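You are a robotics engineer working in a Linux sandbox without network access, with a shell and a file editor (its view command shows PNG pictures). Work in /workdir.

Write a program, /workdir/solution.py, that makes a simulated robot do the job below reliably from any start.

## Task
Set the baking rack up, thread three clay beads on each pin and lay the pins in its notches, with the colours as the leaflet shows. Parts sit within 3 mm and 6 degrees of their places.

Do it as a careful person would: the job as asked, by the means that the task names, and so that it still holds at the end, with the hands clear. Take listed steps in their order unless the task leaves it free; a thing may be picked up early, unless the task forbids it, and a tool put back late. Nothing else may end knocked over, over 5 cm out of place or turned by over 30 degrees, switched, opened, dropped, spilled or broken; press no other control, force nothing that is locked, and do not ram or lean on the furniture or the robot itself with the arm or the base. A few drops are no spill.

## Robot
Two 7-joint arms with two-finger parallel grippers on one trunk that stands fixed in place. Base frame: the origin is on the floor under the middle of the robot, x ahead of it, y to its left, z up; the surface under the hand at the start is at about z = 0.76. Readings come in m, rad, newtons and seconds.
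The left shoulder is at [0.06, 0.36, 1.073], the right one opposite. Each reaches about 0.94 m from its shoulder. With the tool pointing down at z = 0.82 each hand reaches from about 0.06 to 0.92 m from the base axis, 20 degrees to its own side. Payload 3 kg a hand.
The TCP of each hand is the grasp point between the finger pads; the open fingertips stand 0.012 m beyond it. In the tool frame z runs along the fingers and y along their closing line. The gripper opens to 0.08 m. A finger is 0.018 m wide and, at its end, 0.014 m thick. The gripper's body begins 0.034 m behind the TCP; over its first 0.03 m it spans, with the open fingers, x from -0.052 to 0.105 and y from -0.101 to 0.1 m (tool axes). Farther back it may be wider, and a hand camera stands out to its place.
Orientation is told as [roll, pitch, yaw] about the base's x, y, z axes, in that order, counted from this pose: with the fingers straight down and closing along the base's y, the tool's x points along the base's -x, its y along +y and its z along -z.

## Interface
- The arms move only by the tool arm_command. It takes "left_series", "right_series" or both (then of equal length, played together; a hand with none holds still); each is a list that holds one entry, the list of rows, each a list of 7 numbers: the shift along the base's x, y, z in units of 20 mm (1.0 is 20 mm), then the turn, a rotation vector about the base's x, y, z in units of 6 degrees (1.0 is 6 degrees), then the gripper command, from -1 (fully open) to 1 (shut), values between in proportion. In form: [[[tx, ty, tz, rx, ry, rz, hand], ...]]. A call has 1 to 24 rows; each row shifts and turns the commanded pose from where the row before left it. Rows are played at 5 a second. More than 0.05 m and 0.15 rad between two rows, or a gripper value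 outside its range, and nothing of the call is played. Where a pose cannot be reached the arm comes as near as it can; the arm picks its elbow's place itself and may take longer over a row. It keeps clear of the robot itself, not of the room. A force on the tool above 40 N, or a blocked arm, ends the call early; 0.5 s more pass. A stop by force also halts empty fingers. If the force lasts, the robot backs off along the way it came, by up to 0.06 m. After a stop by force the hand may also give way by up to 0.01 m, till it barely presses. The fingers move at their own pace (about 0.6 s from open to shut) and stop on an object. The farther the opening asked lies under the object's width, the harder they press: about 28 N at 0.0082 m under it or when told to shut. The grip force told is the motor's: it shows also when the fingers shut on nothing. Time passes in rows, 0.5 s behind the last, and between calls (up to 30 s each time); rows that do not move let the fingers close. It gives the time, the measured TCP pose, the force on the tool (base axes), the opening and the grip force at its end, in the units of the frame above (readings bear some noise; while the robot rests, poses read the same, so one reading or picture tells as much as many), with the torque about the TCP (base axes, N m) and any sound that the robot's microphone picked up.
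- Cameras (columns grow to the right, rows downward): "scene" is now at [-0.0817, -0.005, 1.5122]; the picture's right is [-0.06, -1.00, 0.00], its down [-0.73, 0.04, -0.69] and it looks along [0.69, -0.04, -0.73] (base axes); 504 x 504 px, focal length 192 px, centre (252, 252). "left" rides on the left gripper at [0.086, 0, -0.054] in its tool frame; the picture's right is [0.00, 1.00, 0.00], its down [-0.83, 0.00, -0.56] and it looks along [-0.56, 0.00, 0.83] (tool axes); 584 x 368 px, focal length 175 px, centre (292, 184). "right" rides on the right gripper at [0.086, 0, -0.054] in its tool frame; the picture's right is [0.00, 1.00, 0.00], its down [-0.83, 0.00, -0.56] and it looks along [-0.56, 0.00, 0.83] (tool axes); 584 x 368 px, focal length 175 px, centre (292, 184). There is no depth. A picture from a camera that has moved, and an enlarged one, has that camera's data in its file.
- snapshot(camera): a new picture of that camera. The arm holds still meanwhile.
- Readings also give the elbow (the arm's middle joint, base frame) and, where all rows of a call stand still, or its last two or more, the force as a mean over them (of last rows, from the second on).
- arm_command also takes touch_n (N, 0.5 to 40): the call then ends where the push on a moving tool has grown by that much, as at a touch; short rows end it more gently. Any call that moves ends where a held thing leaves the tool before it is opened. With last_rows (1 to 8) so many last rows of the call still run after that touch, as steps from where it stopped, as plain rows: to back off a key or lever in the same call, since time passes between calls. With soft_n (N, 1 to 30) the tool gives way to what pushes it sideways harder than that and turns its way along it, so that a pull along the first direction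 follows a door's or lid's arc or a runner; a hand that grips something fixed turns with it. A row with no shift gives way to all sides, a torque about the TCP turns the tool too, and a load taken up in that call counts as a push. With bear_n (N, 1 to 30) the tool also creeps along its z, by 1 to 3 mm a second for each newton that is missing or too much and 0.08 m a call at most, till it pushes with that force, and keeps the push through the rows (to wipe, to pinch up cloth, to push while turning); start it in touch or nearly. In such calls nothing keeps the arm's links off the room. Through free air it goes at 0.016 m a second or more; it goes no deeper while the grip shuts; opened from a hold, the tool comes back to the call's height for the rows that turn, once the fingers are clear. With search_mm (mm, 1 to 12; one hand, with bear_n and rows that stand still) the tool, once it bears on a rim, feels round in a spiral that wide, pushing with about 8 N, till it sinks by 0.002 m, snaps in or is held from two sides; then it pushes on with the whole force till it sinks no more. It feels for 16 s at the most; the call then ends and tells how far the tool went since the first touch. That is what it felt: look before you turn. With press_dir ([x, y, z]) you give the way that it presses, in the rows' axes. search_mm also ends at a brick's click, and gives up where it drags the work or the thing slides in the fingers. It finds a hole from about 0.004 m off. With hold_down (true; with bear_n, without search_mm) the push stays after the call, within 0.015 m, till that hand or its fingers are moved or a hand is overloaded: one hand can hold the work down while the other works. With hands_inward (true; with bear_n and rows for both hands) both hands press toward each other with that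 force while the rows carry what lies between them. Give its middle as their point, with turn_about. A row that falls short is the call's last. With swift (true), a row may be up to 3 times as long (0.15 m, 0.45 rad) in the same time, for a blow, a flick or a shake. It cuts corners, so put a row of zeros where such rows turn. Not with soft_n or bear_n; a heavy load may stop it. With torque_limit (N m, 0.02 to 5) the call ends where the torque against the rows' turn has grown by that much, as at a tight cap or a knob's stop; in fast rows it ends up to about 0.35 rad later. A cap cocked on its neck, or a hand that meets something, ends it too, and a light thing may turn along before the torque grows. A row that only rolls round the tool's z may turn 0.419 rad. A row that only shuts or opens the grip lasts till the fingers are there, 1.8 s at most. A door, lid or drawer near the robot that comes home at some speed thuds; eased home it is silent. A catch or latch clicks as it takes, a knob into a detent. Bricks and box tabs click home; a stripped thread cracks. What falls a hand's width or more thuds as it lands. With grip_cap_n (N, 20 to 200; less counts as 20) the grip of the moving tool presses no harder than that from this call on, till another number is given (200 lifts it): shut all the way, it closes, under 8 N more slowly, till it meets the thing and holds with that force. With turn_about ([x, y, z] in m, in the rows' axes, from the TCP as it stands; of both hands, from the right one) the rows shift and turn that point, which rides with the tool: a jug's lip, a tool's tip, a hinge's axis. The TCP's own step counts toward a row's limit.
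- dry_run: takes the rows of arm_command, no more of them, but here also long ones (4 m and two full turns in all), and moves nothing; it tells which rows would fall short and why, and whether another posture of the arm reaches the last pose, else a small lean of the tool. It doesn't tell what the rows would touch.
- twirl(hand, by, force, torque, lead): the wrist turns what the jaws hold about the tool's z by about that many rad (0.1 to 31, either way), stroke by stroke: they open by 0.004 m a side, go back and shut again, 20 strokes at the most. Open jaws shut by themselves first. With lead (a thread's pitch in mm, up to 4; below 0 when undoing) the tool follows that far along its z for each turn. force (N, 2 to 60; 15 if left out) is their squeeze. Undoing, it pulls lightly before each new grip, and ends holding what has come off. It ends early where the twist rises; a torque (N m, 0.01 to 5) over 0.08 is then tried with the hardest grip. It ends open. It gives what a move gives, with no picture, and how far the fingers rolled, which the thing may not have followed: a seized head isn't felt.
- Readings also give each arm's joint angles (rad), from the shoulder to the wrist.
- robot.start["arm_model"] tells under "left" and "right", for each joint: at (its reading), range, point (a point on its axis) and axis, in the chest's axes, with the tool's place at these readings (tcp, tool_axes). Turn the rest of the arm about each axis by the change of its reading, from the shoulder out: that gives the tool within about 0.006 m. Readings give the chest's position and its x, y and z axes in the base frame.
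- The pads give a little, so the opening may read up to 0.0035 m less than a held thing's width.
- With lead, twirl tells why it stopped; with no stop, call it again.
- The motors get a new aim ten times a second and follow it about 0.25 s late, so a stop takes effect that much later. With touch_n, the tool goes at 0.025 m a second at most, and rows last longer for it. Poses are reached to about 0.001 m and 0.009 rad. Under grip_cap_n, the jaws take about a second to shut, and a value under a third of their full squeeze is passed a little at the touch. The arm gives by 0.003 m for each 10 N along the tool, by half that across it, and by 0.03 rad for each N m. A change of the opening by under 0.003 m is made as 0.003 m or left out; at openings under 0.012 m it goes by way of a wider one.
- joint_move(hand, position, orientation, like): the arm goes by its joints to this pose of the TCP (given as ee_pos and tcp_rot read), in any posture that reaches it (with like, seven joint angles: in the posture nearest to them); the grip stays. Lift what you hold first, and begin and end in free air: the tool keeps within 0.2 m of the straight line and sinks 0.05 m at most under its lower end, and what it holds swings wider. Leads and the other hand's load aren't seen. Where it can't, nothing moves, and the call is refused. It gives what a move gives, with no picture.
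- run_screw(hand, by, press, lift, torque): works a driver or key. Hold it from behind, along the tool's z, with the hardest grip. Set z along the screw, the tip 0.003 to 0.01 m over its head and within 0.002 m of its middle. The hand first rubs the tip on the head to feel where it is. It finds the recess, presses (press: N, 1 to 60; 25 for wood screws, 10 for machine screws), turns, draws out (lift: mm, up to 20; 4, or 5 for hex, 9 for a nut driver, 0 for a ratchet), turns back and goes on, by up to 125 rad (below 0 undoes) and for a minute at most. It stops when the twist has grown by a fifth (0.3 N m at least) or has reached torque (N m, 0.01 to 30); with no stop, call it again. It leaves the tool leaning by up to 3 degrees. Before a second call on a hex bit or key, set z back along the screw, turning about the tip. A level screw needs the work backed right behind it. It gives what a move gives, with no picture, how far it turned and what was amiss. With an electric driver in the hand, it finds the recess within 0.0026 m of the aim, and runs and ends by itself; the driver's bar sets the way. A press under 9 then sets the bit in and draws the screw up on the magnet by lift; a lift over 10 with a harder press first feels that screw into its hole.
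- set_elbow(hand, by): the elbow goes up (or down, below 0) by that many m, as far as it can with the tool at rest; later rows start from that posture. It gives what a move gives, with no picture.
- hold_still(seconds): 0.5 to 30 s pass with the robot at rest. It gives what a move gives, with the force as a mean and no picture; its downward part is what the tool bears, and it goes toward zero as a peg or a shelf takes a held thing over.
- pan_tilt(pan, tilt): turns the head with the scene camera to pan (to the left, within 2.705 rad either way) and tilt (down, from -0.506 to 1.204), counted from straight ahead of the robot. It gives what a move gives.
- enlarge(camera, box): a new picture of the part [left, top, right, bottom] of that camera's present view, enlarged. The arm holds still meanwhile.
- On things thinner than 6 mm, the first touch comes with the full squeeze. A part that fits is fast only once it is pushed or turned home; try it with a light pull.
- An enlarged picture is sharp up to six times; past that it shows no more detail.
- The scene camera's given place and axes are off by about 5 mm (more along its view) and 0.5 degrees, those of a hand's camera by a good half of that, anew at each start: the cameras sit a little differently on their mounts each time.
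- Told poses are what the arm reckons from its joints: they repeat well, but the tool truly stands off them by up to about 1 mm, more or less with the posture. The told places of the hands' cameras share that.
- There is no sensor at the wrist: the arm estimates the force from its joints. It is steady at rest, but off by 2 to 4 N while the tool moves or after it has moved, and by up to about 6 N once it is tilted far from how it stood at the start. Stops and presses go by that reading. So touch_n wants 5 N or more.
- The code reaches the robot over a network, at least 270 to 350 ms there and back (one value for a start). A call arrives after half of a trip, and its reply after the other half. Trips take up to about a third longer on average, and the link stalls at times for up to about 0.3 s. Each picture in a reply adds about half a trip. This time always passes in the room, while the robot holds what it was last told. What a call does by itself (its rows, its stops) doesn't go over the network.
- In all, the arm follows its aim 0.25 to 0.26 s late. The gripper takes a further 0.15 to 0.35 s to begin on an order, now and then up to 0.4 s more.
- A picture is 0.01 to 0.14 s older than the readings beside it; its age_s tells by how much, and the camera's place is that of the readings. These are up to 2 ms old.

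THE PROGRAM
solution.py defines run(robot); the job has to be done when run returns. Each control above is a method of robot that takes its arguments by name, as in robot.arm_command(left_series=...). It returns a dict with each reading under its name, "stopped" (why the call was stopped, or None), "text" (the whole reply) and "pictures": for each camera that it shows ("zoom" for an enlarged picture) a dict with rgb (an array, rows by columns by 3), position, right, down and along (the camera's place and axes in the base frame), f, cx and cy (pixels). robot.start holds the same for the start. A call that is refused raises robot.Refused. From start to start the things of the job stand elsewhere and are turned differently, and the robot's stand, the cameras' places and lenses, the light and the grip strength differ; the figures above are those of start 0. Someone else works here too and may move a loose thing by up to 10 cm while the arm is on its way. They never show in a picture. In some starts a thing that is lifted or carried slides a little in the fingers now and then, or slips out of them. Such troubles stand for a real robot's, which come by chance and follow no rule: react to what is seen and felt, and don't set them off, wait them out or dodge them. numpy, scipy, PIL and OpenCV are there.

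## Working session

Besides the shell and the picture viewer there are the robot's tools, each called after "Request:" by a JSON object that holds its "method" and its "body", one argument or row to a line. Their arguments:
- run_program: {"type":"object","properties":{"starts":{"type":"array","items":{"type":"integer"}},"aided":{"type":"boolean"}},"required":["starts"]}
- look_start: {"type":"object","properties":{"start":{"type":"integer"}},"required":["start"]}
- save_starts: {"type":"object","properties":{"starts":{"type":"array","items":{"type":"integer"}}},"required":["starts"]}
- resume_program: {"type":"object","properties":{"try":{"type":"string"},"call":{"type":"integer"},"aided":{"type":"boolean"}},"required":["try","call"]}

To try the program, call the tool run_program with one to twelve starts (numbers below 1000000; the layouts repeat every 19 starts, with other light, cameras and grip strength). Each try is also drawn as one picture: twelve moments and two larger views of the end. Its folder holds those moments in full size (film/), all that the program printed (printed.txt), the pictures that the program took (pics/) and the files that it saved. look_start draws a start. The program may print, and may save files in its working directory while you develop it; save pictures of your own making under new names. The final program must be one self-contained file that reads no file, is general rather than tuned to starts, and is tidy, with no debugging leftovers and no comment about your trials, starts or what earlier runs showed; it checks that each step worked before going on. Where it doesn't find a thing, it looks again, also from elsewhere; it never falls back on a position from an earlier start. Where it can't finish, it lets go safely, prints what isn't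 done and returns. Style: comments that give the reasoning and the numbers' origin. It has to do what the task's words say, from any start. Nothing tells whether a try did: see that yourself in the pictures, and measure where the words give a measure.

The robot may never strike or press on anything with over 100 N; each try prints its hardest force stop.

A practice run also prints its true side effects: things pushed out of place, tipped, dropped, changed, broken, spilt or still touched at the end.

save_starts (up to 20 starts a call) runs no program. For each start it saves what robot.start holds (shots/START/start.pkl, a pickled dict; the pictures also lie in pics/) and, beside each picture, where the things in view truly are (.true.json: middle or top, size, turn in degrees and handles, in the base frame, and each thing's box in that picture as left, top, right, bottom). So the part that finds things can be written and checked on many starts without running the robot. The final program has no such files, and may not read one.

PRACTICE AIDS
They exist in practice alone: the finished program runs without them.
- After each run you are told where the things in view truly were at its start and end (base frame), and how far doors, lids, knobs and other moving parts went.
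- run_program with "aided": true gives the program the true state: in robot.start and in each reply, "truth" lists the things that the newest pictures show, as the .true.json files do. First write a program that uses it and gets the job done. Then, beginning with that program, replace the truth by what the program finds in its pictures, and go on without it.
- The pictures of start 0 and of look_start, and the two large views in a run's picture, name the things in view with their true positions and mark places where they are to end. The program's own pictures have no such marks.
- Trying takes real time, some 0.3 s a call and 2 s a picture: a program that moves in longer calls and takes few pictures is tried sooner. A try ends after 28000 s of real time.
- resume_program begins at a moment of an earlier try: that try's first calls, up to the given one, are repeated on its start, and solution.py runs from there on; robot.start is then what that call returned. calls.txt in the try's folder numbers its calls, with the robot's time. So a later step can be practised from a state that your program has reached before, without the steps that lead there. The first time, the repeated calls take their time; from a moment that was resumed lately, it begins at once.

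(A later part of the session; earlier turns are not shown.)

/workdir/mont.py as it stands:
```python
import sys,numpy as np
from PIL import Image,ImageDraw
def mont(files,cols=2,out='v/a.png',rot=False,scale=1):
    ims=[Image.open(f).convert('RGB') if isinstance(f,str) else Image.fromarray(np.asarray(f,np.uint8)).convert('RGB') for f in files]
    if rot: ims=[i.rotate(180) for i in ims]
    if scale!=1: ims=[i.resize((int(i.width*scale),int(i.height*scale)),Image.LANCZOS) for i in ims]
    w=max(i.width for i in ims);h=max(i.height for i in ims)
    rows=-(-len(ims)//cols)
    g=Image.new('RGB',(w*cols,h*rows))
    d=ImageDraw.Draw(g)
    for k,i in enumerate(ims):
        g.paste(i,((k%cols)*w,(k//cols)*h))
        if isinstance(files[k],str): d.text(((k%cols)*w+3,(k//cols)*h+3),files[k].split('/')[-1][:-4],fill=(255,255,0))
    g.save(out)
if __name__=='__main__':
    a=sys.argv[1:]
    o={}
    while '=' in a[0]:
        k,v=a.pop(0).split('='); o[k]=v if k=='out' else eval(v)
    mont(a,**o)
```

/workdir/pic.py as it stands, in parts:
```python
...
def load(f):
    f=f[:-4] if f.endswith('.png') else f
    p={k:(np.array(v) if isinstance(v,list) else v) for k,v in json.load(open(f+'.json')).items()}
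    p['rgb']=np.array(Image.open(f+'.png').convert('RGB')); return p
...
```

View /workdir/v/a.png

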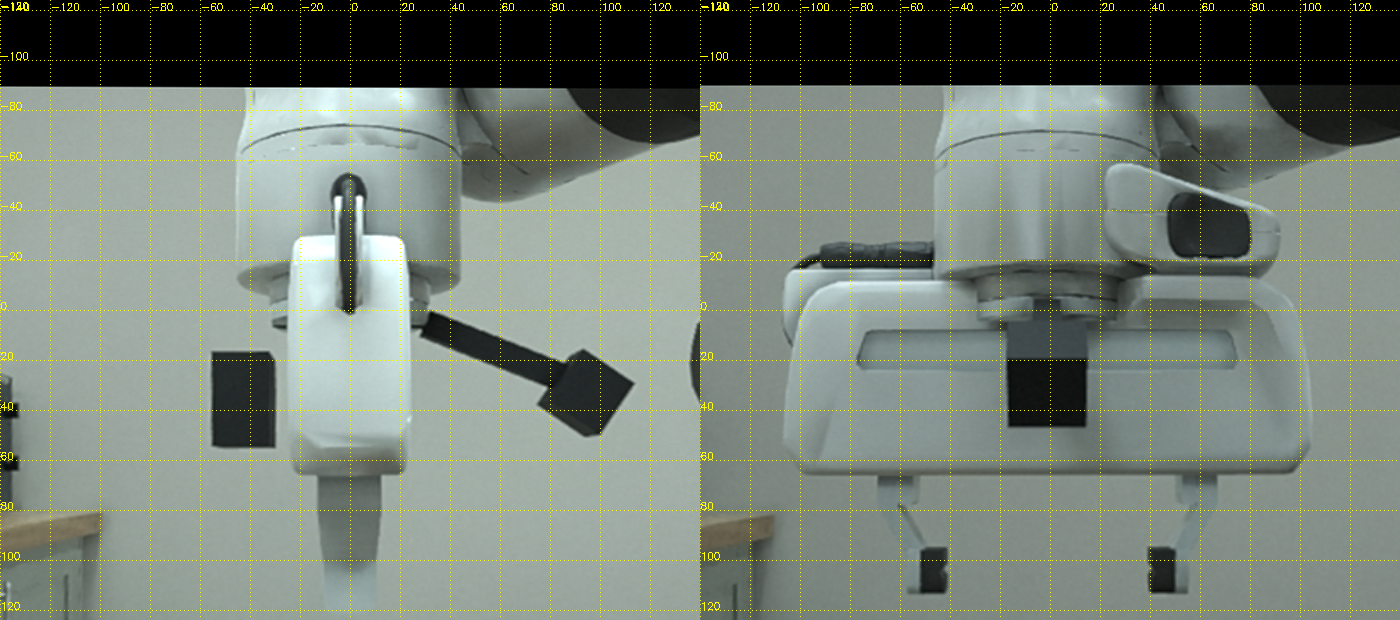

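```bash
cd /workdir; mkdir -p src; cat > src/a_arm.py <<'E'
import itertools
from collections import namedtuple

import cv2
import numpy as np
from scipy import ndimage
from scipy.optimize import least_squares, linear_sum_assignment
from scipy.spatial.transform import Rotation

MM = 0.001
DEG = np.pi / 180
UP = np.array([0.0, 0.0, 1.0])


class Trouble(Exception):
    """A step did not work; the caller looks again and retries."""


def vec(*values):
    return np.array(values, float)


def unit(v):
    return v / np.linalg.norm(v, axis=-1, keepdims=True)


def turn(rotvec):
    return cv2.Rodrigues(np.asarray(rotvec, float))[0]


def turn_between(a, b):
    """Rotation vector that takes orientation a to orientation b."""
    return Rotation.from_matrix(b @ a.T).as_rotvec()


def wrap(angle, period=2 * np.pi):
    return (angle + period / 2) % period - period / 2


def heading(v):
    return float(np.arctan2(v[1], v[0]))


def level(yaw):
    return vec(np.cos(yaw), np.sin(yaw), 0)


# ---------------------------------------------------------------------------
# Arms
# ---------------------------------------------------------------------------

TOOL_DOWN = np.diag([-1.0, 1.0, -1.0])
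FULL_OPENING = 80 * MM


class Pose(namedtuple("Pose", "p yaw tilt")):
    """A tool pose whose closing line is level, which is all this job needs.

    The camera sits behind the tool and faces along yaw.  A positive tilt
    raises the camera and leans the wrist away from it.  Yaw is not wrapped,
    since it stands for a definite winding of the last joint.
    """

    @property
    def R(self):
        return turn(UP * self.yaw) @ turn(vec(0, self.tilt, 0)) @ TOOL_DOWN

    def moved(self, shift):
        return self._replace(p=self.p + shift)

    def at_height(self, z):
        return self._replace(p=vec(self.p[0], self.p[1], z))


def between(a, b, step, turn_step):
    """Poses from a (left out) to b, no farther apart than the given steps."""
    swing = np.hypot(b.yaw - a.yaw, b.tilt - a.tilt)
    n = int(max(1, np.ceil(np.linalg.norm(b.p - a.p) / step), np.ceil(swing / turn_step)))
    return [Pose(*(x + (y - x) * k / n for x, y in zip(a, b))) for k in range(1, n + 1)]


class Kinematics:
    """The arm model that the robot tells, used to judge poses before moving."""

    def __init__(self, model, chest):
        self.rest = np.array(model["at"])
        self.low, self.high = np.array(model["range"]).T
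        self.points = np.array(model["point"]) + chest
        self.axes = unit(np.array(model["axis"]))
        self.tcp = np.array(model["tcp"]) + chest
        self.tool = np.array(model["tool_axes"]).T
        self.shoulder = self.points[0]

    def forward(self, q):
        R, t = np.eye(3), np.zeros(3)
        points, axes = [], []
        for point, axis, angle in zip(self.points, self.axes, q - self.rest):
            points.append(R @ point + t)
            axes.append(R @ axis)
            R = R @ turn(axis * angle)
            t = points[-1] - R @ point
        return R @ self.tcp + t, R @ self.tool, np.array(points), np.array(axes)

    def bearing(self, p):
        return heading(p - self.shoulder)

    def yaws(self, p, step, through=0.0):
        """The yaws, a step apart, to which the last joint can wind at p."""
        sign = np.sign(self.axes[6, 2])
        low, high = sorted(self.bearing(p) + sign * vec(self.low[6], self.high[6]))
        first = np.ceil((low - 0.5 - through) / step)
        return np.arange(through + first * step, high + 0.5, step)

    def solve(self, pose):
        """Elbow-up joint angles for a pose, or None where there are none."""
        R = pose.R
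        if np.linalg.norm(pose.p - 0.207 * R[:, 2] - self.shoulder) > 0.81:
            return None
        bearing = self.bearing(pose.p)
        q = vec(bearing * self.axes[0, 2], 0.4, 0, 1.6, 0, 1.1,
                (pose.yaw - bearing) * np.sign(self.axes[6, 2]))
        for _ in range(40):
            p, now, points, axes = self.forward(q)
            # The seventh equation keeps the upper arm untwisted: elbow up.
            miss = np.r_[pose.p - p, 0.3 * cv2.Rodrigues(R @ now.T)[0].ravel(), -0.05 * q[2]]
            if np.abs(miss[:6]).max() < 0.3 * MM:
                return q
            J = np.vstack([np.cross(axes, p - points).T, 0.3 * axes.T, 0.05 * np.eye(7)[2]])
            dq = np.linalg.solve(J.T @ J + 2e-4 * np.eye(7), J.T @ miss)
            q = q + dq * min(1, 0.5 / np.abs(dq).max())
        return None

    def ease(self, pose):
        """How far (rad) the pose keeps all joints from their ends; below 0 out of reach."""
        q = self.solve(pose)
        if q is None:
            return -1.0
        room = np.minimum(q - self.low, self.high - q)
        # The arm is fully stretched with the elbow at 0.47 rad, before its stop.
        room[3] = min(q[3] - 0.47, self.high[3] - q[3])
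        return float(room.min())


class Arm:
    """Moves one hand and keeps track of its commanded pose and its readings."""

    def __init__(self, robot, name, readings):
        self.robot, self.name, self.readings = robot, name, readings
        self.kinematics = Kinematics(robot.start["arm_model"][name],
                                     np.array(robot.start["chest position"]))
        self.opening = FULL_OPENING
        self.pose = Pose(self.p, 0.0, 0.0)
        self.resync()

    @property
    def p(self):
        return np.array(self.readings[self.name + "_ee_pos"])

    @property
    def R(self):
        return Rotation.from_euler("xyz", self.readings[self.name + "_tcp_rot"]).as_matrix() @ TOOL_DOWN

    @property
    def width(self):
        return self.readings[self.name + "_gripper_width"]

    @property
    def force(self):
        return np.array(self.readings[self.name + "_wrist_force"])

    def resync(self):
        """Take the measured pose for the commanded one, as the robot does after a stop."""
        R = self.R
        yaw = self.pose.yaw + wrap(heading(R[:, 1]) - np.pi / 2 - self.pose.yaw)
        tilt = np.arctan2(-R[:, 2] @ level(yaw), -R[2, 2])
        self.pose = Pose(self.p, yaw, float(tilt))
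        self.aim = self.p, R

    def rows(self, poses):
        p, R = self.aim
        hand = 1 - 2 * self.opening / FULL_OPENING
        rows = []
        for pose in poses:
            rows.append(np.r_[(pose.p - p) / 0.02, turn_between(R, pose.R) / (6 * DEG), hand].tolist())
            p, R = pose.p, pose.R
        return {self.name + "_series": [rows]}

    def play(self, poses, **options):
        """Play one row for each pose.  Returns why the robot stopped, or None."""
        for first in range(0, len(poses), 24):
            chunk = poses[first:first + 24]
            reply = self.robot.arm_command(**self.rows(chunk), **options)
            self.readings.update(reply)
            self.pose, self.aim = chunk[-1], (chunk[-1].p, chunk[-1].R)
            if reply["stopped"]:
                self.resync()
                return reply["stopped"]
        return None

    def path(self, goals, step, turn_step=0.13):
        poses = [self.pose]
        for goal in goals:
            poses += between(poses[-1], goal, step, turn_step)
        return poses[1:]

    def move(self, *goals, step=35 * MM, turn_step=0.13):
        """Move through free air; anything else than arriving is trouble."""
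        stopped = self.play(self.path(goals, step, turn_step))
        if not stopped and (np.linalg.norm(self.p - self.pose.p) > 4 * MM
                            or np.linalg.norm(turn_between(self.R, self.pose.R)) > 2 * DEG):
            self.resync()
            stopped = "the pose is out of reach"
        if stopped:
            raise Trouble(f"the {self.name} hand stopped: {stopped}")

    def feel(self, goal, step=2 * MM, touch=6):
        """Creep to a pose.  Returns whether the hand met something on the way."""
        return bool(self.play(self.path([goal], step, 0.02), touch_n=touch))

    def reaches(self, *goals):
        reply = self.robot.dry_run(**self.rows(self.path(goals, 0.2, 0.6)[:24]))
        return "fall short" not in reply["text"]

    def grip(self, opening):
        """Set the fingers; the rows cover their delay and their travel."""
        self.opening = opening
        self.play([self.pose] * 2)
        return self.width
E
cat > src/c_plan.py <<'E'


# ---------------------------------------------------------------------------
# Clearance
# ---------------------------------------------------------------------------

# The hand as boxes in the tool frame (x, y and z ranges in mm), measured in
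# pictures that one hand's camera took of the other hand.
HAND_BOXES = MM * np.array([
    [[-19, 19], [-103, 103], [-160, -34]],    # body, with the cable and grip above it
    [[-32, 32], [-32, 32], [-113, -88]],      # flange
    [[-53, -19], [-22, 22], [-85, -45]],      # box opposite the camera
    [[19, 75], [-8, 8], [-100, -70]],         # camera stalk
    [[72, 107], [-14, 14], [-86, -50]],       # camera
    [[-45, 45], [-32, 32], [-260, -113]],     # wrist, as a cross of two boxes
    [[-32, 32], [-45, 45], [-260, -113]],
    [[-75, 75], [-75, 75], [-280, -150]],     # wrist joints, wherever they stand
])
FINGER_BOXES = MM * np.array([
    [[-9, 9], [0, 15], [-8, 12]],             # tip, with y counted from the pad
    [[-10.5, 10.5], [4, 26], [-34, -8]],      # shank
])
CORNERS = np.array(list(itertools.product((0, 1), repeat=3)))


def hand_boxes(opening):
    finger = FINGER_BOXES + vec(0, opening / 2, 0)[:, None]
    mirrored = finger.copy()
    mirrored[:, 1] = -finger[:, 1, ::-1]
    return np.concatenate([HAND_BOXES, finger, mirrored])


def box_corners(boxes):
    return boxes[:, np.arange(3), CORNERS].reshape(-1, 3)


def balls(points, radius):
    points = np.reshape(points, (-1, 3))
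    return np.c_[points, np.full(len(points), radius)]


def sheet(centre, half_a, half_b, spacing):
    """A grid of points over a rectangle given by its middle and half edges."""
    a, b = (np.linspace(-1, 1, 2 + int(2 * np.linalg.norm(h) / spacing)) for h in (half_a, half_b))
    return centre + a[:, None, None] * half_a + b[None, :, None] * half_b


def clearance(pose, opening, obstacles, floor):
    """Least gap between the hand and the obstacles (balls: x, y, z, radius).

    The fingertips are meant to come close to the floor, so only the rest of
    the hand is held against it.
    """
    R, boxes = pose.R, hand_boxes(opening)
    gap = (pose.p + box_corners(HAND_BOXES) @ R.T)[:, 2].min() - floor
    local = (obstacles[:, :3] - pose.p) @ R
    near = (np.abs(local[:, :2]).max(1) < 0.15) & (local[:, 2] < 0.06)
    if near.any():
        outside = np.abs(local[near, None] - boxes.mean(2)) - np.diff(boxes)[..., 0] / 2
        distance = np.linalg.norm(np.maximum(outside, 0), axis=2) + np.minimum(outside.max(2), 0)
        gap = min(gap, (distance - obstacles[near, 3:]).min())
    return float(gap)
E
cat > t_ik.py <<'E'
import pickle,time
exec(open('src/a_arm.py').read())
d=pickle.load(open('shots/1/start.pkl','rb'))
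for h in ('left','right'):
    K=Kinematics(d['arm_model'][h],np.array(d['chest position']))
    s=1 if h=='left' else -1
    for p,y,t in [((.5,.4,1.05),0,0),((.85,.3,.82),0,0),((.86,.36,.82),0,0),((.88,.2,.8),-.78,-.3),((.6,-.1,.9),-1.5,-.9),((.6,0,.9),-3.6,1.3),((.6,.1,.83),1.5,.6),((.3,.3,.78),0,0),((.6,.1,.83),-3,0)]:
        t0=time.time();P=Pose(vec(p[0],s*p[1],p[2]),s*y,t);q=K.solve(P);print(h,p,y,t,None if q is None else q.round(2),round(K.ease(P),2),round(time.time()-t0,4))
    print(np.degrees(K.yaws(vec(.6,0,.8),np.pi/2)))
E
python3 t_ik.py
```

```text
left (0.5, 0.4, 1.05) 0 0 [-0.09 -0.29  0.    2.45 -0.    0.99 -0.09] 0.59 0.0021
left (0.85, 0.3, 0.82) 0 0 [ 0.08  1.17 -0.    0.86 -0.    1.12  0.08] 0.39 0.0015
left (0.86, 0.36, 0.82) 0 0 [-0.    1.24 -0.    0.72 -0.    1.18  0.  ] 0.25 0.0017
left (0.88, 0.2, 0.8) -0.78 -0.3 [ 0.17  1.24  0.    0.85  0.23  0.82 -0.75] 0.38 0.0014
left (0.6, -0.1, 0.9) -1.5 -0.9 [ 0.63  0.58  0.    1.82  1.49  0.64 -2.11] 1.15 0.002
left (0.6, 0, 0.9) -3.6 1.3 [ 0.66  0.79 -0.    2.18  0.22 -1.13 -3.18] -0.56 0.0023
left (0.6, 0.1, 0.83) 1.5 0.6 [0.36 0.52 0.   2.05 1.05 0.67 0.98] 0.98 0.0017
left (0.3, 0.3, 0.78) 0 0 [ 0.24  0.12  0.    3.13 -0.   -0.11  0.24] -0.1 0.0017
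left (0.6, 0.1, 0.83) -3 0 [ 0.45  0.51 -0.    2.03 -0.    0.6  -2.55] 1.01 0.0011
[-270. -180.  -90.    0.   90.]
right (0.5, 0.4, 1.05) 0 0 [-0.09 -0.29  0.    2.45 -0.    0.99 -0.09] 0.59 0.0014
right (0.85, 0.3, 0.82) 0 0 [ 0.08  1.17 -0.    0.86 -0.    1.12  0.08] 0.39 0.0014
right (0.86, 0.36, 0.82) 0 0 [ 0.    1.24 -0.    0.73 -0.    1.18  0.  ] 0.26 0.0017
right (0.88, 0.2, 0.8) -0.78 -0.3 [ 0.17  1.24  0.    0.85  0.23  0.82 -0.75] 0.38 0.0014
right (0.6, -0.1, 0.9) -1.5 -0.9 [ 0.63  0.58  0.    1.82  1.49  0.64 -2.11] 1.14 0.002
right (0.6, 0, 0.9) -3.6 1.3 [ 0.67  0.79 -0.    2.18  0.22 -1.13 -3.18] -0.56 0.0023
right (0.6, 0.1, 0.83) 1.5 0.6 [0.36 0.52 0.   2.05 1.05 0.67 0.98] 0.98 0.0017
right (0.3, 0.3, 0.78) 0 0 [ 0.25  0.12  0.    3.13 -0.   -0.11  0.25] -0.1 0.0017
right (0.6, 0.1, 0.83) -3 0 [ 0.45  0.51 -0.    2.03 -0.    0.6  -2.55] 1.01 0.0012
[-90.   0.  90. 180. 270.]
```

```bash
cd /workdir; cat src/a_arm.py src/c_plan.py > solution.py; cat >> solution.py <<'E'
def run(robot):
    rd=dict(robot.start)
    L,Rr=Arm(robot,'left',rd),Arm(robot,'right',rd)
    def B(u,v,z): return vec(.66+v*MM,.01-u*MM,z)
    def truth(name,near=None):
        o=[(t['centre'],t['yaw'],t['tilt']) for t in rd['truth'] if name in t['name']]
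        return o if near is None else min(o,key=lambda t:np.linalg.norm(t[0]-near))
    def shot(a):
        rd.update(robot.enlarge(camera=a.name,box=[180,150,404,291]))
    def st(a,tag): print(tag,rd['time_s'],rd['stopped'],a.p,a.force,a.width,rd[a.name+'_gripper_force'])
    Rr.move(Pose(vec(.4,-.4,1.05),0,0))
    for u,off,slot in ((-215,-32.5,40),(-255,7.5,-40)):
        P=Pose(B(u,-25+off,.803),0,0)
        L.opening=.022
        L.move(P.at_height(.92),P.at_height(.85)); L.move(P,step=.01); L.grip(0); st(L,'grip')
        L.move(P.at_height(.825),step=.005); L.move(P.at_height(.95)); shot(L); print(truth('side'))
        Q=Pose(B(slot,off,.803),0,0)
        L.move(Q.at_height(.95),Q.at_height(.86),Q.at_height(.818)); st(L,'above'); shot(L); print(truth('side'))
        t=L.feel(Q.at_height(.799),step=.0015); st(L,'down %s'%t)
        L.grip(.022); L.move(Q.at_height(.95)); shot(L); print(truth('side'))
    for b,pv in (((.553,-.056,.779),-90),((.506,.018,.779),-90),((.508,-.068,.779),-90)):
        P=Pose(vec(*b)+UP*.0045,0,0); L.opening=.045
        L.move(P.at_height(.95),P.at_height(.82)); L.move(P,step=.01); L.grip(0); st(L,'grip'); 
        L.move(P.at_height(.82),step=.01); shot(L); print(truth('bead',L.p))
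        Q=Pose(B(-140,pv,.898+.0145),0,0)
        L.move(P.at_height(.93),Q.at_height(.93),Q.moved(UP*.005)); st(L,'above'); shot(L); print(truth('clay',L.p))
        t=L.feel(Q.moved(-UP*.035)); st(L,'down %s'%t); shot(L)
        L.grip(.035); print(rd['text'][-200:]); L.move(Q.at_height(.93)); shot(L); print(truth('clay',B(-140,pv,.85)),truth('pin'))
    L.move(Pose(vec(.4,.45,1.05),0,0))
    # pin: camera down on the +u side
    P=Pose(B(-140,-90,.891),np.pi/2,-45*DEG); P=P.moved(-P.R[:,2]*.003)
    Rr.opening=.03
    Rr.move(P.at_height(1.0),P.at_height(.93)); Rr.move(P,step=.01); shot(Rr); Rr.grip(0); st(Rr,'grip')
    Rr.move(P.moved(UP*.025),step=.005); Rr.move(P.moved(UP*.06)); shot(Rr); print(truth('pin'))
    Q=Pose(B(55.5,-42,.8095),np.pi/2,45*DEG); Q=Q.moved(-Q.R[:,2]*.003); Q=Q._replace(yaw=-np.pi/2+2*np.pi)
    M=P.moved(UP*.08)._replace(p=B(-20,-70,.97))
    Rr.move(M,step=.02); 
    print('ease',Rr.kinematics.ease(Q))
    Q=Pose(B(55.5,-42,.8095),np.pi/2,45*DEG); Q=Q.moved(-Q.R[:,2]*.003)
    print('ease',Rr.kinematics.ease(Q))
    Rr.move(Q.moved(UP*.1),step=.02,turn_step=.08); shot(Rr); print(truth('pin'),truth('clay'))
    Rr.move(Q.moved(UP*.015),step=.01); rd.update(robot.snapshot(camera='right')); print(truth('pin'))
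    t=Rr.feel(Q.moved(-UP*.001)); st(Rr,'down %s'%t)
    Rr.grip(.02); Rr.move(Q.moved(UP*.1),step=.01); rd.update(robot.snapshot(camera='right')); print(truth('pin'),truth('clay'),truth('base'))
E
```

```text
(no output)
```

Request:
{"method": "run_program", "body": {
  "starts": [1],
  "aided": true
}}

```text
start 1: the program ran to its end; ended at 139 s after 78 calls; force stops 0; side effects: none; picture: runs/009_start1/film.png
truly, at the start (base frame, m): notched rack side middle [0.635, 0.265, 0.797], turned -90.0 degrees; notched rack side middle [0.635, 0.225, 0.797], turned -90.0 degrees; bead pin middle [0.57, 0.15, 0.835], turned -90.0 degrees; clay bead middle [0.448, -0.086, 0.77], turned 68.0 degrees; clay bead middle [0.583, -0.247, 0.779], turned -13.0 degrees; clay bead middle [0.553, -0.056, 0.779], turned 36.0 degrees; bead pin middle [0.635, 0.15, 0.835], turned -90.0 degrees; clay bead middle [0.506, 0.018, 0.779], turned -9.0 degrees; clay bead middle [0.509, -0.236, 0.779], turned 46.0 degrees; clay bead middle [0.508, -0.068, 0.779], turned -38.0 degrees; bead pin middle [0.7, 0.15, 0.835], turned -90.0 degrees; clay bead middle [0.776, -0.299, 0.77], turned -49.0 degrees; clay bead middle [0.631, -0.224, 0.779], turned -76.0 degrees; clay bead middle [0.635, -0.113, 0.779], turned 73.0 degrees; bead board middle [0.62, 0.01, 0.775], turned -90.0 degrees; baking rack base middle [0.66, 0.01, 0.776], turned -90.0 degrees
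truly, at the end (base frame, m): notched rack side middle [0.66, 0.048, 0.797], turned -90.0 degrees; notched rack side middle [0.66, -0.028, 0.797], turned -90.0 degrees; bead pin middle [0.615, -0.105, 0.78], turned -171.0 degrees; clay bead middle [0.448, -0.086, 0.77], turned 68.0 degrees; clay bead middle [0.583, -0.247, 0.779], turned -13.0 degrees; clay bead middle [0.617, -0.125, 0.779], turned 7.0 degrees; bead pin middle [0.635, 0.15, 0.835], turned -90.0 degrees; clay bead middle [0.615, -0.104, 0.78], turned -24.0 degrees; clay bead middle [0.509, -0.236, 0.779], turned 46.0 degrees; clay bead middle [0.613, -0.084, 0.782], turned -7.0 degrees; bead pin middle [0.7, 0.15, 0.835], turned -90.0 degrees; clay bead middle [0.776, -0.299, 0.77], turned -49.0 degrees; clay bead middle [0.631, -0.224, 0.779], turned -76.0 degrees; clay bead middle [0.636, -0.113, 0.779], turned 73.0 degrees; baking rack base middle [0.66, 0.01, 0.776], turned -90.0 degrees; bead board middle [0.62, 0.01, 0.775], turned -90.0 degrees
 0.   0.9] 0.0206 36.1
([0.57, 0.15, 0.913], -9.0, 0)
down False 80.2 None [0.5697 0.1501 0.8783] [0.3 0.  1.7] 0.0206 36.3
3761]
left joints allow a turn about the tool's z of: [4.712, -1.745]
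chest position: [-0.0, -0.0, 1.073]
chest axes: [[1.0, 0.0, 0.0], [0.0, 1.0, 0.0], [0.0, 0.0, 1.0]]
head pan, tilt: [0.117, 0.878]
([0.57, 0.15, 0.833], -10.0, 0) [([0.57, 0.15, 0.835], -90.0, 0), ([0.635, 0.15, 0.835], -90.0, 0), ([0.7, 0.15, 0.835], -90.0, 0)]
grip 90.8 None [ 0.5073 -0.0678  0.7842] [-0.3 -1.1  2.4] 0.0206 36.3
([0.508, -0.067, 0.816], -38.0, 0)
above 96.1 None [0.5699 0.15   0.9186] [-0.6  1.1 -1.1] 0.0206 35.9
([0.571, 0.15, 0.913], -38.0, 0)
down False 101.6 None [0.5696 0.1496 0.8783] [-1.1 -1.   0.3] 0.0206 35.9
3761]
left joints allow a turn about the tool's z of: [4.712, -1.745]
chest position: [-0.0, -0.0, 1.073]
chest axes: [[1.0, 0.0, 0.0], [0.0, 1.0, 0.0], [0.0, 0.0, 1.0]]
head pan, tilt: [0.117, 0.878]
([0.57, 0.15, 0.853], -38.0, 0) [([0.57, 0.15, 0.835], -90.0, 0), ([0.635, 0.15, 0.835], -90.0, 0), ([0.7, 0.15, 0.835], -90.0, 0)]
grip 116.7 None [0.5703 0.1466 0.8945] [-0.6  0.6  0.9] 0.0038 35.7
[([0.571, 0.15, 0.896], -90.0, 0), ([0.635, 0.15, 0.835], -90.0, 0), ([0.7, 0.15, 0.835], -90.0, 0)]
ease -1.7834397541704141
ease 0.779745664902471
[([0.619, -0.103, 0.91], -75.0, 90), ([0.635, 0.15, 0.835], -90.0, 0), ([0.7, 0.15, 0.835], -90.0, 0)] [([0.448, -0.086, 0.77], 68.0, 90), ([0.583, -0.247, 0.779], -13.0, 0), ([0.619, -0.125, 0.909], 0.0, 90), ([0.618, -0.105, 0.909], 0.0, 90), ([0.509, -0.236, 0.779], 46.0, 0), ([0.619, -0.085, 0.909], 0.0, 90), ([0.776, -0.299, 0.77], -49.0, 0), ([0.631, -0.224, 0.779], -76.0, 0), ([0.635, -0.113, 0.779], 73.0, 0)]
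[([0.619, -0.103, 0.826], -70.0, 90), ([0.635, 0.15, 0.835], -90.0, 0), ([0.7, 0.15, 0.835], -90.0, 0)]
down True 133.5 stopped in row 8 (right hand): the force on the tool changed by as much as was asked; the commanded pose now lies on the row's line, as far along as the tool got [ 0.6189 -0.0443  0.8186] [1.6 1.3 1.3] 0.0035 35.4
[([0.615, -0.105, 0.78], -171.0, 85), ([0.635, 0.15, 0.835], -90.0, 0), ([0.7, 0.15, 0.835], -90.0, 0)] [([0.448, -0.086, 0.77], 68.0, 90), ([0.583, -0.247, 0.779], -13.0, 0), ([0.617, -0.125, 0.779], 7.0, 85), ([0.615, -0.104, 0.78], -24.0, 86), ([0.509, -0.236, 0.779], 46.0, 0), ([0.613, -0.084, 0.782], -7.0, 85), ([0.776, -0.299, 0.77], -49.0, 0), ([0.631, -0.224, 0.779], -76.0, 0), ([0.636, -0.113, 0.779], 73.0, 0)] [([0.66, 0.01, 0.776], -90.0, 0)]
```

```bash
cd /workdir; head -22 runs/009_start1/printed.txt | cut -c1-260; P=runs/009_start1/pics; F=($(ls $P/*zoom.png)); python3 mont.py rot=1 cols=3 scale=.8 ${F[0]} ${F[1]} ${F[2]} ${F[7]} ${F[8]} ${F[15]} ${F[17]} ${F[19]} ${F[20]}
```

```text
grip 8.7 None [0.6023 0.2251 0.8028] [-2.1 -1.  -0.2] 0.0049 36.0
[([0.635, 0.265, 0.797], -90.0, 0), ([0.634, 0.225, 0.944], -90.0, 0)]
above 16.1 None [ 0.6269 -0.0301  0.8179] [-0.3  0.  -0.5] 0.0049 36.2
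[([0.635, 0.265, 0.797], -90.0, 0), ([0.66, -0.03, 0.812], -90.0, 0)]
down True 18.9 stopped in row 7 (left hand): the force on the tool changed by as much as was asked; the commanded pose now lies on the row's line, as far along as the tool got [ 0.6276 -0.0294  0.8118] [ 1.1  2.5 -0.1] 0.0049 35.8
[([0.635, 0.265, 0.797], -90.0, 0), ([0.66, -0.029, 0.797], -90.0, 0)]
grip 29.6 None [0.642  0.2643 0.8033] [0.5 0.4 2.4] 0.0049 35.8
[([0.635, 0.265, 0.943], -90.0, 0), ([0.66, -0.029, 0.797], -90.0, 0)]
above 36.8 None [0.6674 0.0495 0.8188] [-1.1 -1.  -0.3] 0.0049 36.2
[([0.66, 0.05, 0.812], -90.0, 0), ([0.66, -0.029, 0.797], -90.0, 0)]
down True 39.4 stopped in row 6 (left hand): the force on the tool changed by as much as was asked; the commanded pose now lies on the row's line, as far along as the tool got [0.6673 0.0493 0.8131] [-0.5 -1.2 -0.7] 0.0049 36.4
[([0.66, 0.048, 0.797], -90.0, 0), ([0.66, -0.029, 0.797], -90.0, 0)]
grip 49.1 None [ 0.5526 -0.056   0.7837] [ 0.9 -1.8  2.5] 0.0206 36.4
([0.553, -0.056, 0.816], 36.0, 0)
above 54.4 None [0.569  0.1503 0.9181] [-1.2  0.   1.2] 0.0206 36.3
([0.569, 0.15, 0.913], 36.0, 0)
down False 59.9 None [0.5701 0.1503 0.8771] [ 1.1 -0.1  2. ] 0.0206 35.9
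3761]
left joints allow a turn about the tool's z of: [4.712, -1.745]
chest position: [-0.0, -0.0, 1.073]
chest axes: [[1.0, 0.0, 0.0], [0.0, 1.0, 0.0], [0.0, 0.0, 1.0]]
head pan, tilt: [0.117, 0.878]
```

View /workdir/v/a.png

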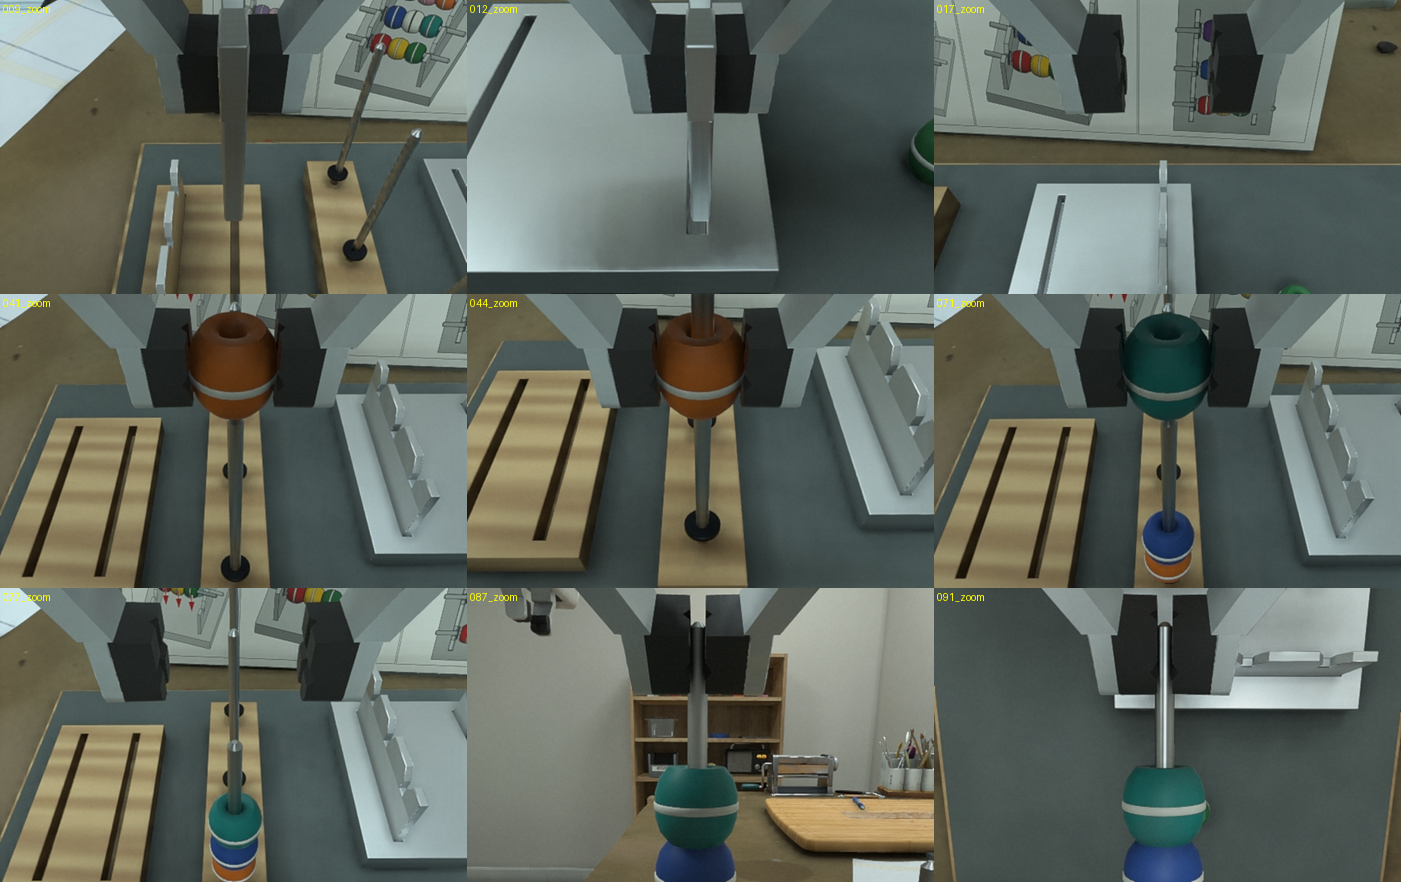

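```bash
cd /workdir; cat src/a_arm.py src/c_plan.py > solution.py; cat >> solution.py <<'E'
def run(robot):
    rd=dict(robot.start)
    L,Rr=Arm(robot,'left',rd),Arm(robot,'right',rd)
    def zoom(a,P):
        R=a.R; c=a.p+R@vec(.086,0,-.054); A=R@np.array([[0,1,0],[-.83,0,-.56],[-.56,0,.83]]).T
        d=(P-c)@A; uv=d[:,:2]/d[:,2:]*174.8+[292,184]
        lo=np.maximum(uv.min(0)-8,0); hi=np.minimum(uv.max(0)+8,[584,368])
        robot.enlarge(camera=a.name,box=[int(x) for x in (*lo,*hi)])
    P=vec(.66,.01,.783)+np.array([[.072*i,.06*j,0] for i in(-1,1) for j in(-1,1)])
    Rr.move(Pose(vec(.4,-.45,1.05),0,0))
    for a,s in ((L,1),(Rr,-1)):
        for yaw,tilt,z,back in ((0,0,.91,0),(0,30,.91,-.07),(-60,0,.91,0),(-120,10,.92,-.02),(-180,0,.92,0),(-180,-15,.93,.03),(-90,30,.91,-.07),(60,0,.91,0),(90,20,.92,-.05),(0,0,.84,.0)):
            y=s*yaw*DEG
            Q=Pose(vec(.66,.01,z)-level(y)*back+(vec(0,-.03,0) if z<.9 else 0),y,tilt*DEG)
            a.move(a.pose.at_height(.95),Q.at_height(.95),Q); zoom(a,P)
        for w,box in ((.08,[172,200,412,320]),(.04,[212,210,372,310]),(0,[244,225,340,295])):
            a.grip(w); rd.update(robot.hold_still(seconds=.6)); robot.enlarge(camera=a.name,box=box); print(a.name,a.width)
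        a.grip(.08)
        a.move(a.pose.at_height(1.0),Pose(vec(.4,s*.45,1.05),0,0))
E
```

```text
(no output)
```

Request:
{"method": "run_program", "body": {
  "starts": [1,20,39],
  "aided": true
}}

```text
start 1: the program crashed; ended at 9 s after 4 calls; force stops 0; side effects: none; picture: runs/010_start1/film.png
truly, at the start (base frame, m): notched rack side middle [0.635, 0.265, 0.797], turned -90.0 degrees; notched rack side middle [0.635, 0.225, 0.797], turned -90.0 degrees; bead pin middle [0.57, 0.15, 0.835], turned -90.0 degrees; clay bead middle [0.448, -0.086, 0.77], turned 68.0 degrees; clay bead middle [0.583, -0.247, 0.779], turned -13.0 degrees; clay bead middle [0.553, -0.056, 0.779], turned 36.0 degrees; bead pin middle [0.635, 0.15, 0.835], turned -90.0 degrees; clay bead middle [0.506, 0.018, 0.779], turned -9.0 degrees; clay bead middle [0.509, -0.236, 0.779], turned 46.0 degrees; clay bead middle [0.508, -0.068, 0.779], turned -38.0 degrees; bead pin middle [0.7, 0.15, 0.835], turned -90.0 degrees; clay bead middle [0.776, -0.299, 0.77], turned -49.0 degrees; clay bead middle [0.631, -0.224, 0.779], turned -76.0 degrees; clay bead middle [0.635, -0.113, 0.779], turned 73.0 degrees; bead board middle [0.62, 0.01, 0.775], turned -90.0 degrees; baking rack base middle [0.66, 0.01, 0.776], turned -90.0 degrees
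truly, at the end (base frame, m): notched rack side middle [0.635, 0.265, 0.797], turned -90.0 degrees; notched rack side middle [0.635, 0.225, 0.797], turned -90.0 degrees; bead pin middle [0.57, 0.15, 0.835], turned -90.0 degrees; clay bead middle [0.448, -0.086, 0.77], turned 68.0 degrees; clay bead middle [0.583, -0.247, 0.779], turned -13.0 degrees; clay bead middle [0.553, -0.056, 0.779], turned 36.0 degrees; bead pin middle [0.635, 0.15, 0.835], turned -90.0 degrees; clay bead middle [0.506, 0.018, 0.779], turned -9.0 degrees; clay bead middle [0.509, -0.236, 0.779], turned 46.0 degrees; clay bead middle [0.508, -0.068, 0.779], turned -38.0 degrees; bead pin middle [0.7, 0.15, 0.835], turned -90.0 degrees; clay bead middle [0.776, -0.299, 0.77], turned -49.0 degrees; clay bead middle [0.631, -0.224, 0.779], turned -76.0 degrees; clay bead middle [0.635, -0.113, 0.779], turned 73.0 degrees; baking rack base middle [0.66, 0.01, 0.776], turned -90.0 degrees; bead board middle [0.62, 0.01, 0.775], turned -90.0 degrees
Traceback (most recent call last):
  File "solution.py", line 305, in run
    a.move(a.pose.at_height(.95),Q.at_height(.95),Q); zoom(a,P)
    ~~~~~~^^^^^^^^^^^^^^^^^^^^^^^^^^^^^^^^^^^^^^^^^^
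  File "solution.py", line 214, in move
    raise Trouble(f"the {self.name} hand stopped: {stopped}")
<run_path>.Trouble: the left hand stopped: the pose is out of reach

start 20: the program crashed; ended at 9 s after 4 calls; force stops 0; side effects: none; picture: runs/010_start20/film.png
truly, at the start (base frame, m): notched rack side middle [0.635, 0.265, 0.797], turned -90.0 degrees; notched rack side middle [0.635, 0.225, 0.797], turned -90.0 degrees; bead pin middle [0.57, 0.15, 0.835], turned -90.0 degrees; clay bead middle [0.448, -0.086, 0.77], turned 68.0 degrees; clay bead middle [0.583, -0.247, 0.779], turned -13.0 degrees; clay bead middle [0.553, -0.056, 0.779], turned 36.0 degrees; bead pin middle [0.635, 0.15, 0.835], turned -90.0 degrees; clay bead middle [0.506, 0.018, 0.779], turned -9.0 degrees; clay bead middle [0.509, -0.236, 0.779], turned 46.0 degrees; clay bead middle [0.508, -0.068, 0.779], turned -38.0 degrees; bead pin middle [0.7, 0.15, 0.835], turned -90.0 degrees; clay bead middle [0.776, -0.299, 0.77], turned -49.0 degrees; clay bead middle [0.631, -0.224, 0.779], turned -76.0 degrees; clay bead middle [0.635, -0.113, 0.779], turned 73.0 degrees; bead board middle [0.62, 0.01, 0.775], turned -90.0 degrees; baking rack base middle [0.66, 0.01, 0.776], turned -90.0 degrees
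truly, at the end (base frame, m): notched rack side middle [0.635, 0.265, 0.797], turned -90.0 degrees; notched rack side middle [0.635, 0.225, 0.797], turned -90.0 degrees; bead pin middle [0.57, 0.15, 0.835], turned -90.0 degrees; clay bead middle [0.448, -0.086, 0.77], turned 68.0 degrees; clay bead middle [0.583, -0.247, 0.779], turned -13.0 degrees; clay bead middle [0.553, -0.056, 0.779], turned 36.0 degrees; bead pin middle [0.635, 0.15, 0.835], turned -90.0 degrees; clay bead middle [0.506, 0.018, 0.779], turned -9.0 degrees; clay bead middle [0.509, -0.236, 0.779], turned 46.0 degrees; clay bead middle [0.508, -0.068, 0.779], turned -38.0 degrees; bead pin middle [0.7, 0.15, 0.835], turned -90.0 degrees; clay bead middle [0.776, -0.299, 0.77], turned -49.0 degrees; clay bead middle [0.631, -0.224, 0.779], turned -76.0 degrees; clay bead middle [0.635, -0.113, 0.779], turned 73.0 degrees; baking rack base middle [0.66, 0.01, 0.776], turned -90.0 degrees; bead board middle [0.62, 0.01, 0.775], turned -90.0 degrees
Traceback (most recent call last):
  File "solution.py", line 305, in run
    a.move(a.pose.at_height(.95),Q.at_height(.95),Q); zoom(a,P)
    ~~~~~~^^^^^^^^^^^^^^^^^^^^^^^^^^^^^^^^^^^^^^^^^^
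  File "solution.py", line 214, in move
    raise Trouble(f"the {self.name} hand stopped: {stopped}")
<run_path>.Trouble: the left hand stopped: the pose is out of reach

start 39: the program crashed; ended at 9 s after 4 calls; force stops 0; side effects: none; picture: runs/010_start39/film.png
truly, at the start (base frame, m): notched rack side middle [0.635, 0.265, 0.797], turned -90.0 degrees; notched rack side middle [0.635, 0.225, 0.797], turned -90.0 degrees; bead pin middle [0.57, 0.15, 0.835], turned -90.0 degrees; clay bead middle [0.448, -0.086, 0.77], turned 68.0 degrees; clay bead middle [0.583, -0.247, 0.779], turned -13.0 degrees; clay bead middle [0.553, -0.056, 0.779], turned 36.0 degrees; bead pin middle [0.635, 0.15, 0.835], turned -90.0 degrees; clay bead middle [0.506, 0.018, 0.779], turned -9.0 degrees; clay bead middle [0.509, -0.236, 0.779], turned 46.0 degrees; clay bead middle [0.508, -0.068, 0.779], turned -38.0 degrees; bead pin middle [0.7, 0.15, 0.835], turned -90.0 degrees; clay bead middle [0.776, -0.299, 0.77], turned -49.0 degrees; clay bead middle [0.631, -0.224, 0.779], turned -76.0 degrees; clay bead middle [0.635, -0.113, 0.779], turned 73.0 degrees; bead board middle [0.62, 0.01, 0.775], turned -90.0 degrees; baking rack base middle [0.66, 0.01, 0.776], turned -90.0 degrees
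truly, at the end (base frame, m): notched rack side middle [0.635, 0.265, 0.797], turned -90.0 degrees; notched rack side middle [0.635, 0.225, 0.797], turned -90.0 degrees; bead pin middle [0.57, 0.15, 0.835], turned -90.0 degrees; clay bead middle [0.448, -0.086, 0.77], turned 68.0 degrees; clay bead middle [0.583, -0.247, 0.779], turned -13.0 degrees; clay bead middle [0.553, -0.056, 0.779], turned 36.0 degrees; bead pin middle [0.635, 0.15, 0.835], turned -90.0 degrees; clay bead middle [0.506, 0.018, 0.779], turned -9.0 degrees; clay bead middle [0.509, -0.236, 0.779], turned 46.0 degrees; clay bead middle [0.508, -0.068, 0.779], turned -38.0 degrees; bead pin middle [0.7, 0.15, 0.835], turned -90.0 degrees; clay bead middle [0.776, -0.299, 0.77], turned -49.0 degrees; clay bead middle [0.631, -0.224, 0.779], turned -76.0 degrees; clay bead middle [0.635, -0.113, 0.779], turned 73.0 degrees; baking rack base middle [0.66, 0.01, 0.776], turned -90.0 degrees; bead board middle [0.62, 0.01, 0.775], turned -90.0 degrees
Traceback (most recent call last):
  File "solution.py", line 305, in run
    a.move(a.pose.at_height(.95),Q.at_height(.95),Q); zoom(a,P)
    ~~~~~~^^^^^^^^^^^^^^^^^^^^^^^^^^^^^^^^^^^^^^^^^^
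  File "solution.py", line 214, in move
    raise Trouble(f"the {self.name} hand stopped: {stopped}")
<run_path>.Trouble: the left hand stopped: the pose is out of reach
```

```bash
cd /workdir; python3 - <<'E'
s=open('solution.py').read()
s=s.replace("            a.move(a.pose.at_height(.95),Q.at_height(.95),Q); zoom(a,P)\n","            if a.kinematics.ease(Q)<.2: print('skip',yaw,tilt); continue\n            try: a.move(a.pose.at_height(.95),Q.at_height(.95),Q); zoom(a,P)\n            except Trouble as e: print(yaw,tilt,e)\n")
s=s.replace("(0,30,.91,-.07)","(0,15,.91,0)").replace("(-90,30,.91,-.07)","(-170,30,.91,-.07)")
open('solution.py','w').write(s)
E
```

```text
(no output)
```

Request:
{"method": "run_program", "body": {
  "starts": [20,39],
  "aided": true
}}

```text
start 20: the program ran to its end; ended at 120 s after 65 calls; force stops 0; side effects: none; picture: runs/011_start20/film.png
truly, at the start (base frame, m): notched rack side middle [0.635, 0.265, 0.797], turned -90.0 degrees; notched rack side middle [0.635, 0.225, 0.797], turned -90.0 degrees; bead pin middle [0.57, 0.15, 0.835], turned -90.0 degrees; clay bead middle [0.448, -0.086, 0.77], turned 68.0 degrees; clay bead middle [0.583, -0.247, 0.779], turned -13.0 degrees; clay bead middle [0.553, -0.056, 0.779], turned 36.0 degrees; bead pin middle [0.635, 0.15, 0.835], turned -90.0 degrees; clay bead middle [0.506, 0.018, 0.779], turned -9.0 degrees; clay bead middle [0.509, -0.236, 0.779], turned 46.0 degrees; clay bead middle [0.508, -0.068, 0.779], turned -38.0 degrees; bead pin middle [0.7, 0.15, 0.835], turned -90.0 degrees; clay bead middle [0.776, -0.299, 0.77], turned -49.0 degrees; clay bead middle [0.631, -0.224, 0.779], turned -76.0 degrees; clay bead middle [0.635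, -0.113, 0.779], turned 73.0 degrees; bead board middle [0.62, 0.01, 0.775], turned -90.0 degrees; baking rack base middle [0.66, 0.01, 0.776], turned -90.0 degrees
truly, at the end (base frame, m): notched rack side middle [0.635, 0.265, 0.797], turned -90.0 degrees; notched rack side middle [0.635, 0.225, 0.797], turned -90.0 degrees; bead pin middle [0.57, 0.15, 0.835], turned -90.0 degrees; clay bead middle [0.448, -0.086, 0.77], turned 68.0 degrees; clay bead middle [0.583, -0.247, 0.779], turned -13.0 degrees; clay bead middle [0.553, -0.056, 0.779], turned 36.0 degrees; bead pin middle [0.635, 0.15, 0.835], turned -90.0 degrees; clay bead middle [0.506, 0.018, 0.779], turned -9.0 degrees; clay bead middle [0.509, -0.236, 0.779], turned 46.0 degrees; clay bead middle [0.508, -0.068, 0.779], turned -38.0 degrees; bead pin middle [0.7, 0.15, 0.835], turned -90.0 degrees; clay bead middle [0.776, -0.299, 0.77], turned -49.0 degrees; clay bead middle [0.631, -0.224, 0.779], turned -76.0 degrees; clay bead middle [0.635, -0.113, 0.779], turned 73.0 degrees
left 0.0799
left 0.04
left 0.0
right 0.0799
right 0.04
right 0.0

start 39: the program ran to its end; ended at 121 s after 65 calls; force stops 0; side effects: none; picture: runs/011_start39/film.png
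truly, at the start (base frame, m): notched rack side middle [0.635, 0.265, 0.797], turned -90.0 degrees; notched rack side middle [0.635, 0.225, 0.797], turned -90.0 degrees; bead pin middle [0.57, 0.15, 0.835], turned -90.0 degrees; clay bead middle [0.448, -0.086, 0.77], turned 68.0 degrees; clay bead middle [0.583, -0.247, 0.779], turned -13.0 degrees; clay bead middle [0.553, -0.056, 0.779], turned 36.0 degrees; bead pin middle [0.635, 0.15, 0.835], turned -90.0 degrees; clay bead middle [0.506, 0.018, 0.779], turned -9.0 degrees; clay bead middle [0.509, -0.236, 0.779], turned 46.0 degrees; clay bead middle [0.508, -0.068, 0.779], turned -38.0 degrees; bead pin middle [0.7, 0.15, 0.835], turned -90.0 degrees; clay bead middle [0.776, -0.299, 0.77], turned -49.0 degrees; clay bead middle [0.631, -0.224, 0.779], turned -76.0 degrees; clay bead middle [0.635, -0.113, 0.779], turned 73.0 degrees; bead board middle [0.62, 0.01, 0.775], turned -90.0 degrees; baking rack base middle [0.66, 0.01, 0.776], turned -90.0 degrees
truly, at the end (base frame, m): notched rack side middle [0.635, 0.265, 0.797], turned -90.0 degrees; notched rack side middle [0.635, 0.225, 0.797], turned -90.0 degrees; bead pin middle [0.57, 0.15, 0.835], turned -90.0 degrees; clay bead middle [0.448, -0.086, 0.77], turned 68.0 degrees; clay bead middle [0.583, -0.247, 0.779], turned -13.0 degrees; clay bead middle [0.553, -0.056, 0.779], turned 36.0 degrees; bead pin middle [0.635, 0.15, 0.835], turned -90.0 degrees; clay bead middle [0.506, 0.018, 0.779], turned -9.0 degrees; clay bead middle [0.509, -0.236, 0.779], turned 46.0 degrees; clay bead middle [0.508, -0.068, 0.779], turned -38.0 degrees; bead pin middle [0.7, 0.15, 0.835], turned -90.0 degrees; clay bead middle [0.776, -0.299, 0.77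], turned -49.0 degrees; clay bead middle [0.631, -0.224, 0.779], turned -76.0 degrees; clay bead middle [0.635, -0.113, 0.779], turned 73.0 degrees
left 0.08
left 0.04
left 0.0
right 0.08
right 0.04
right 0.0
```

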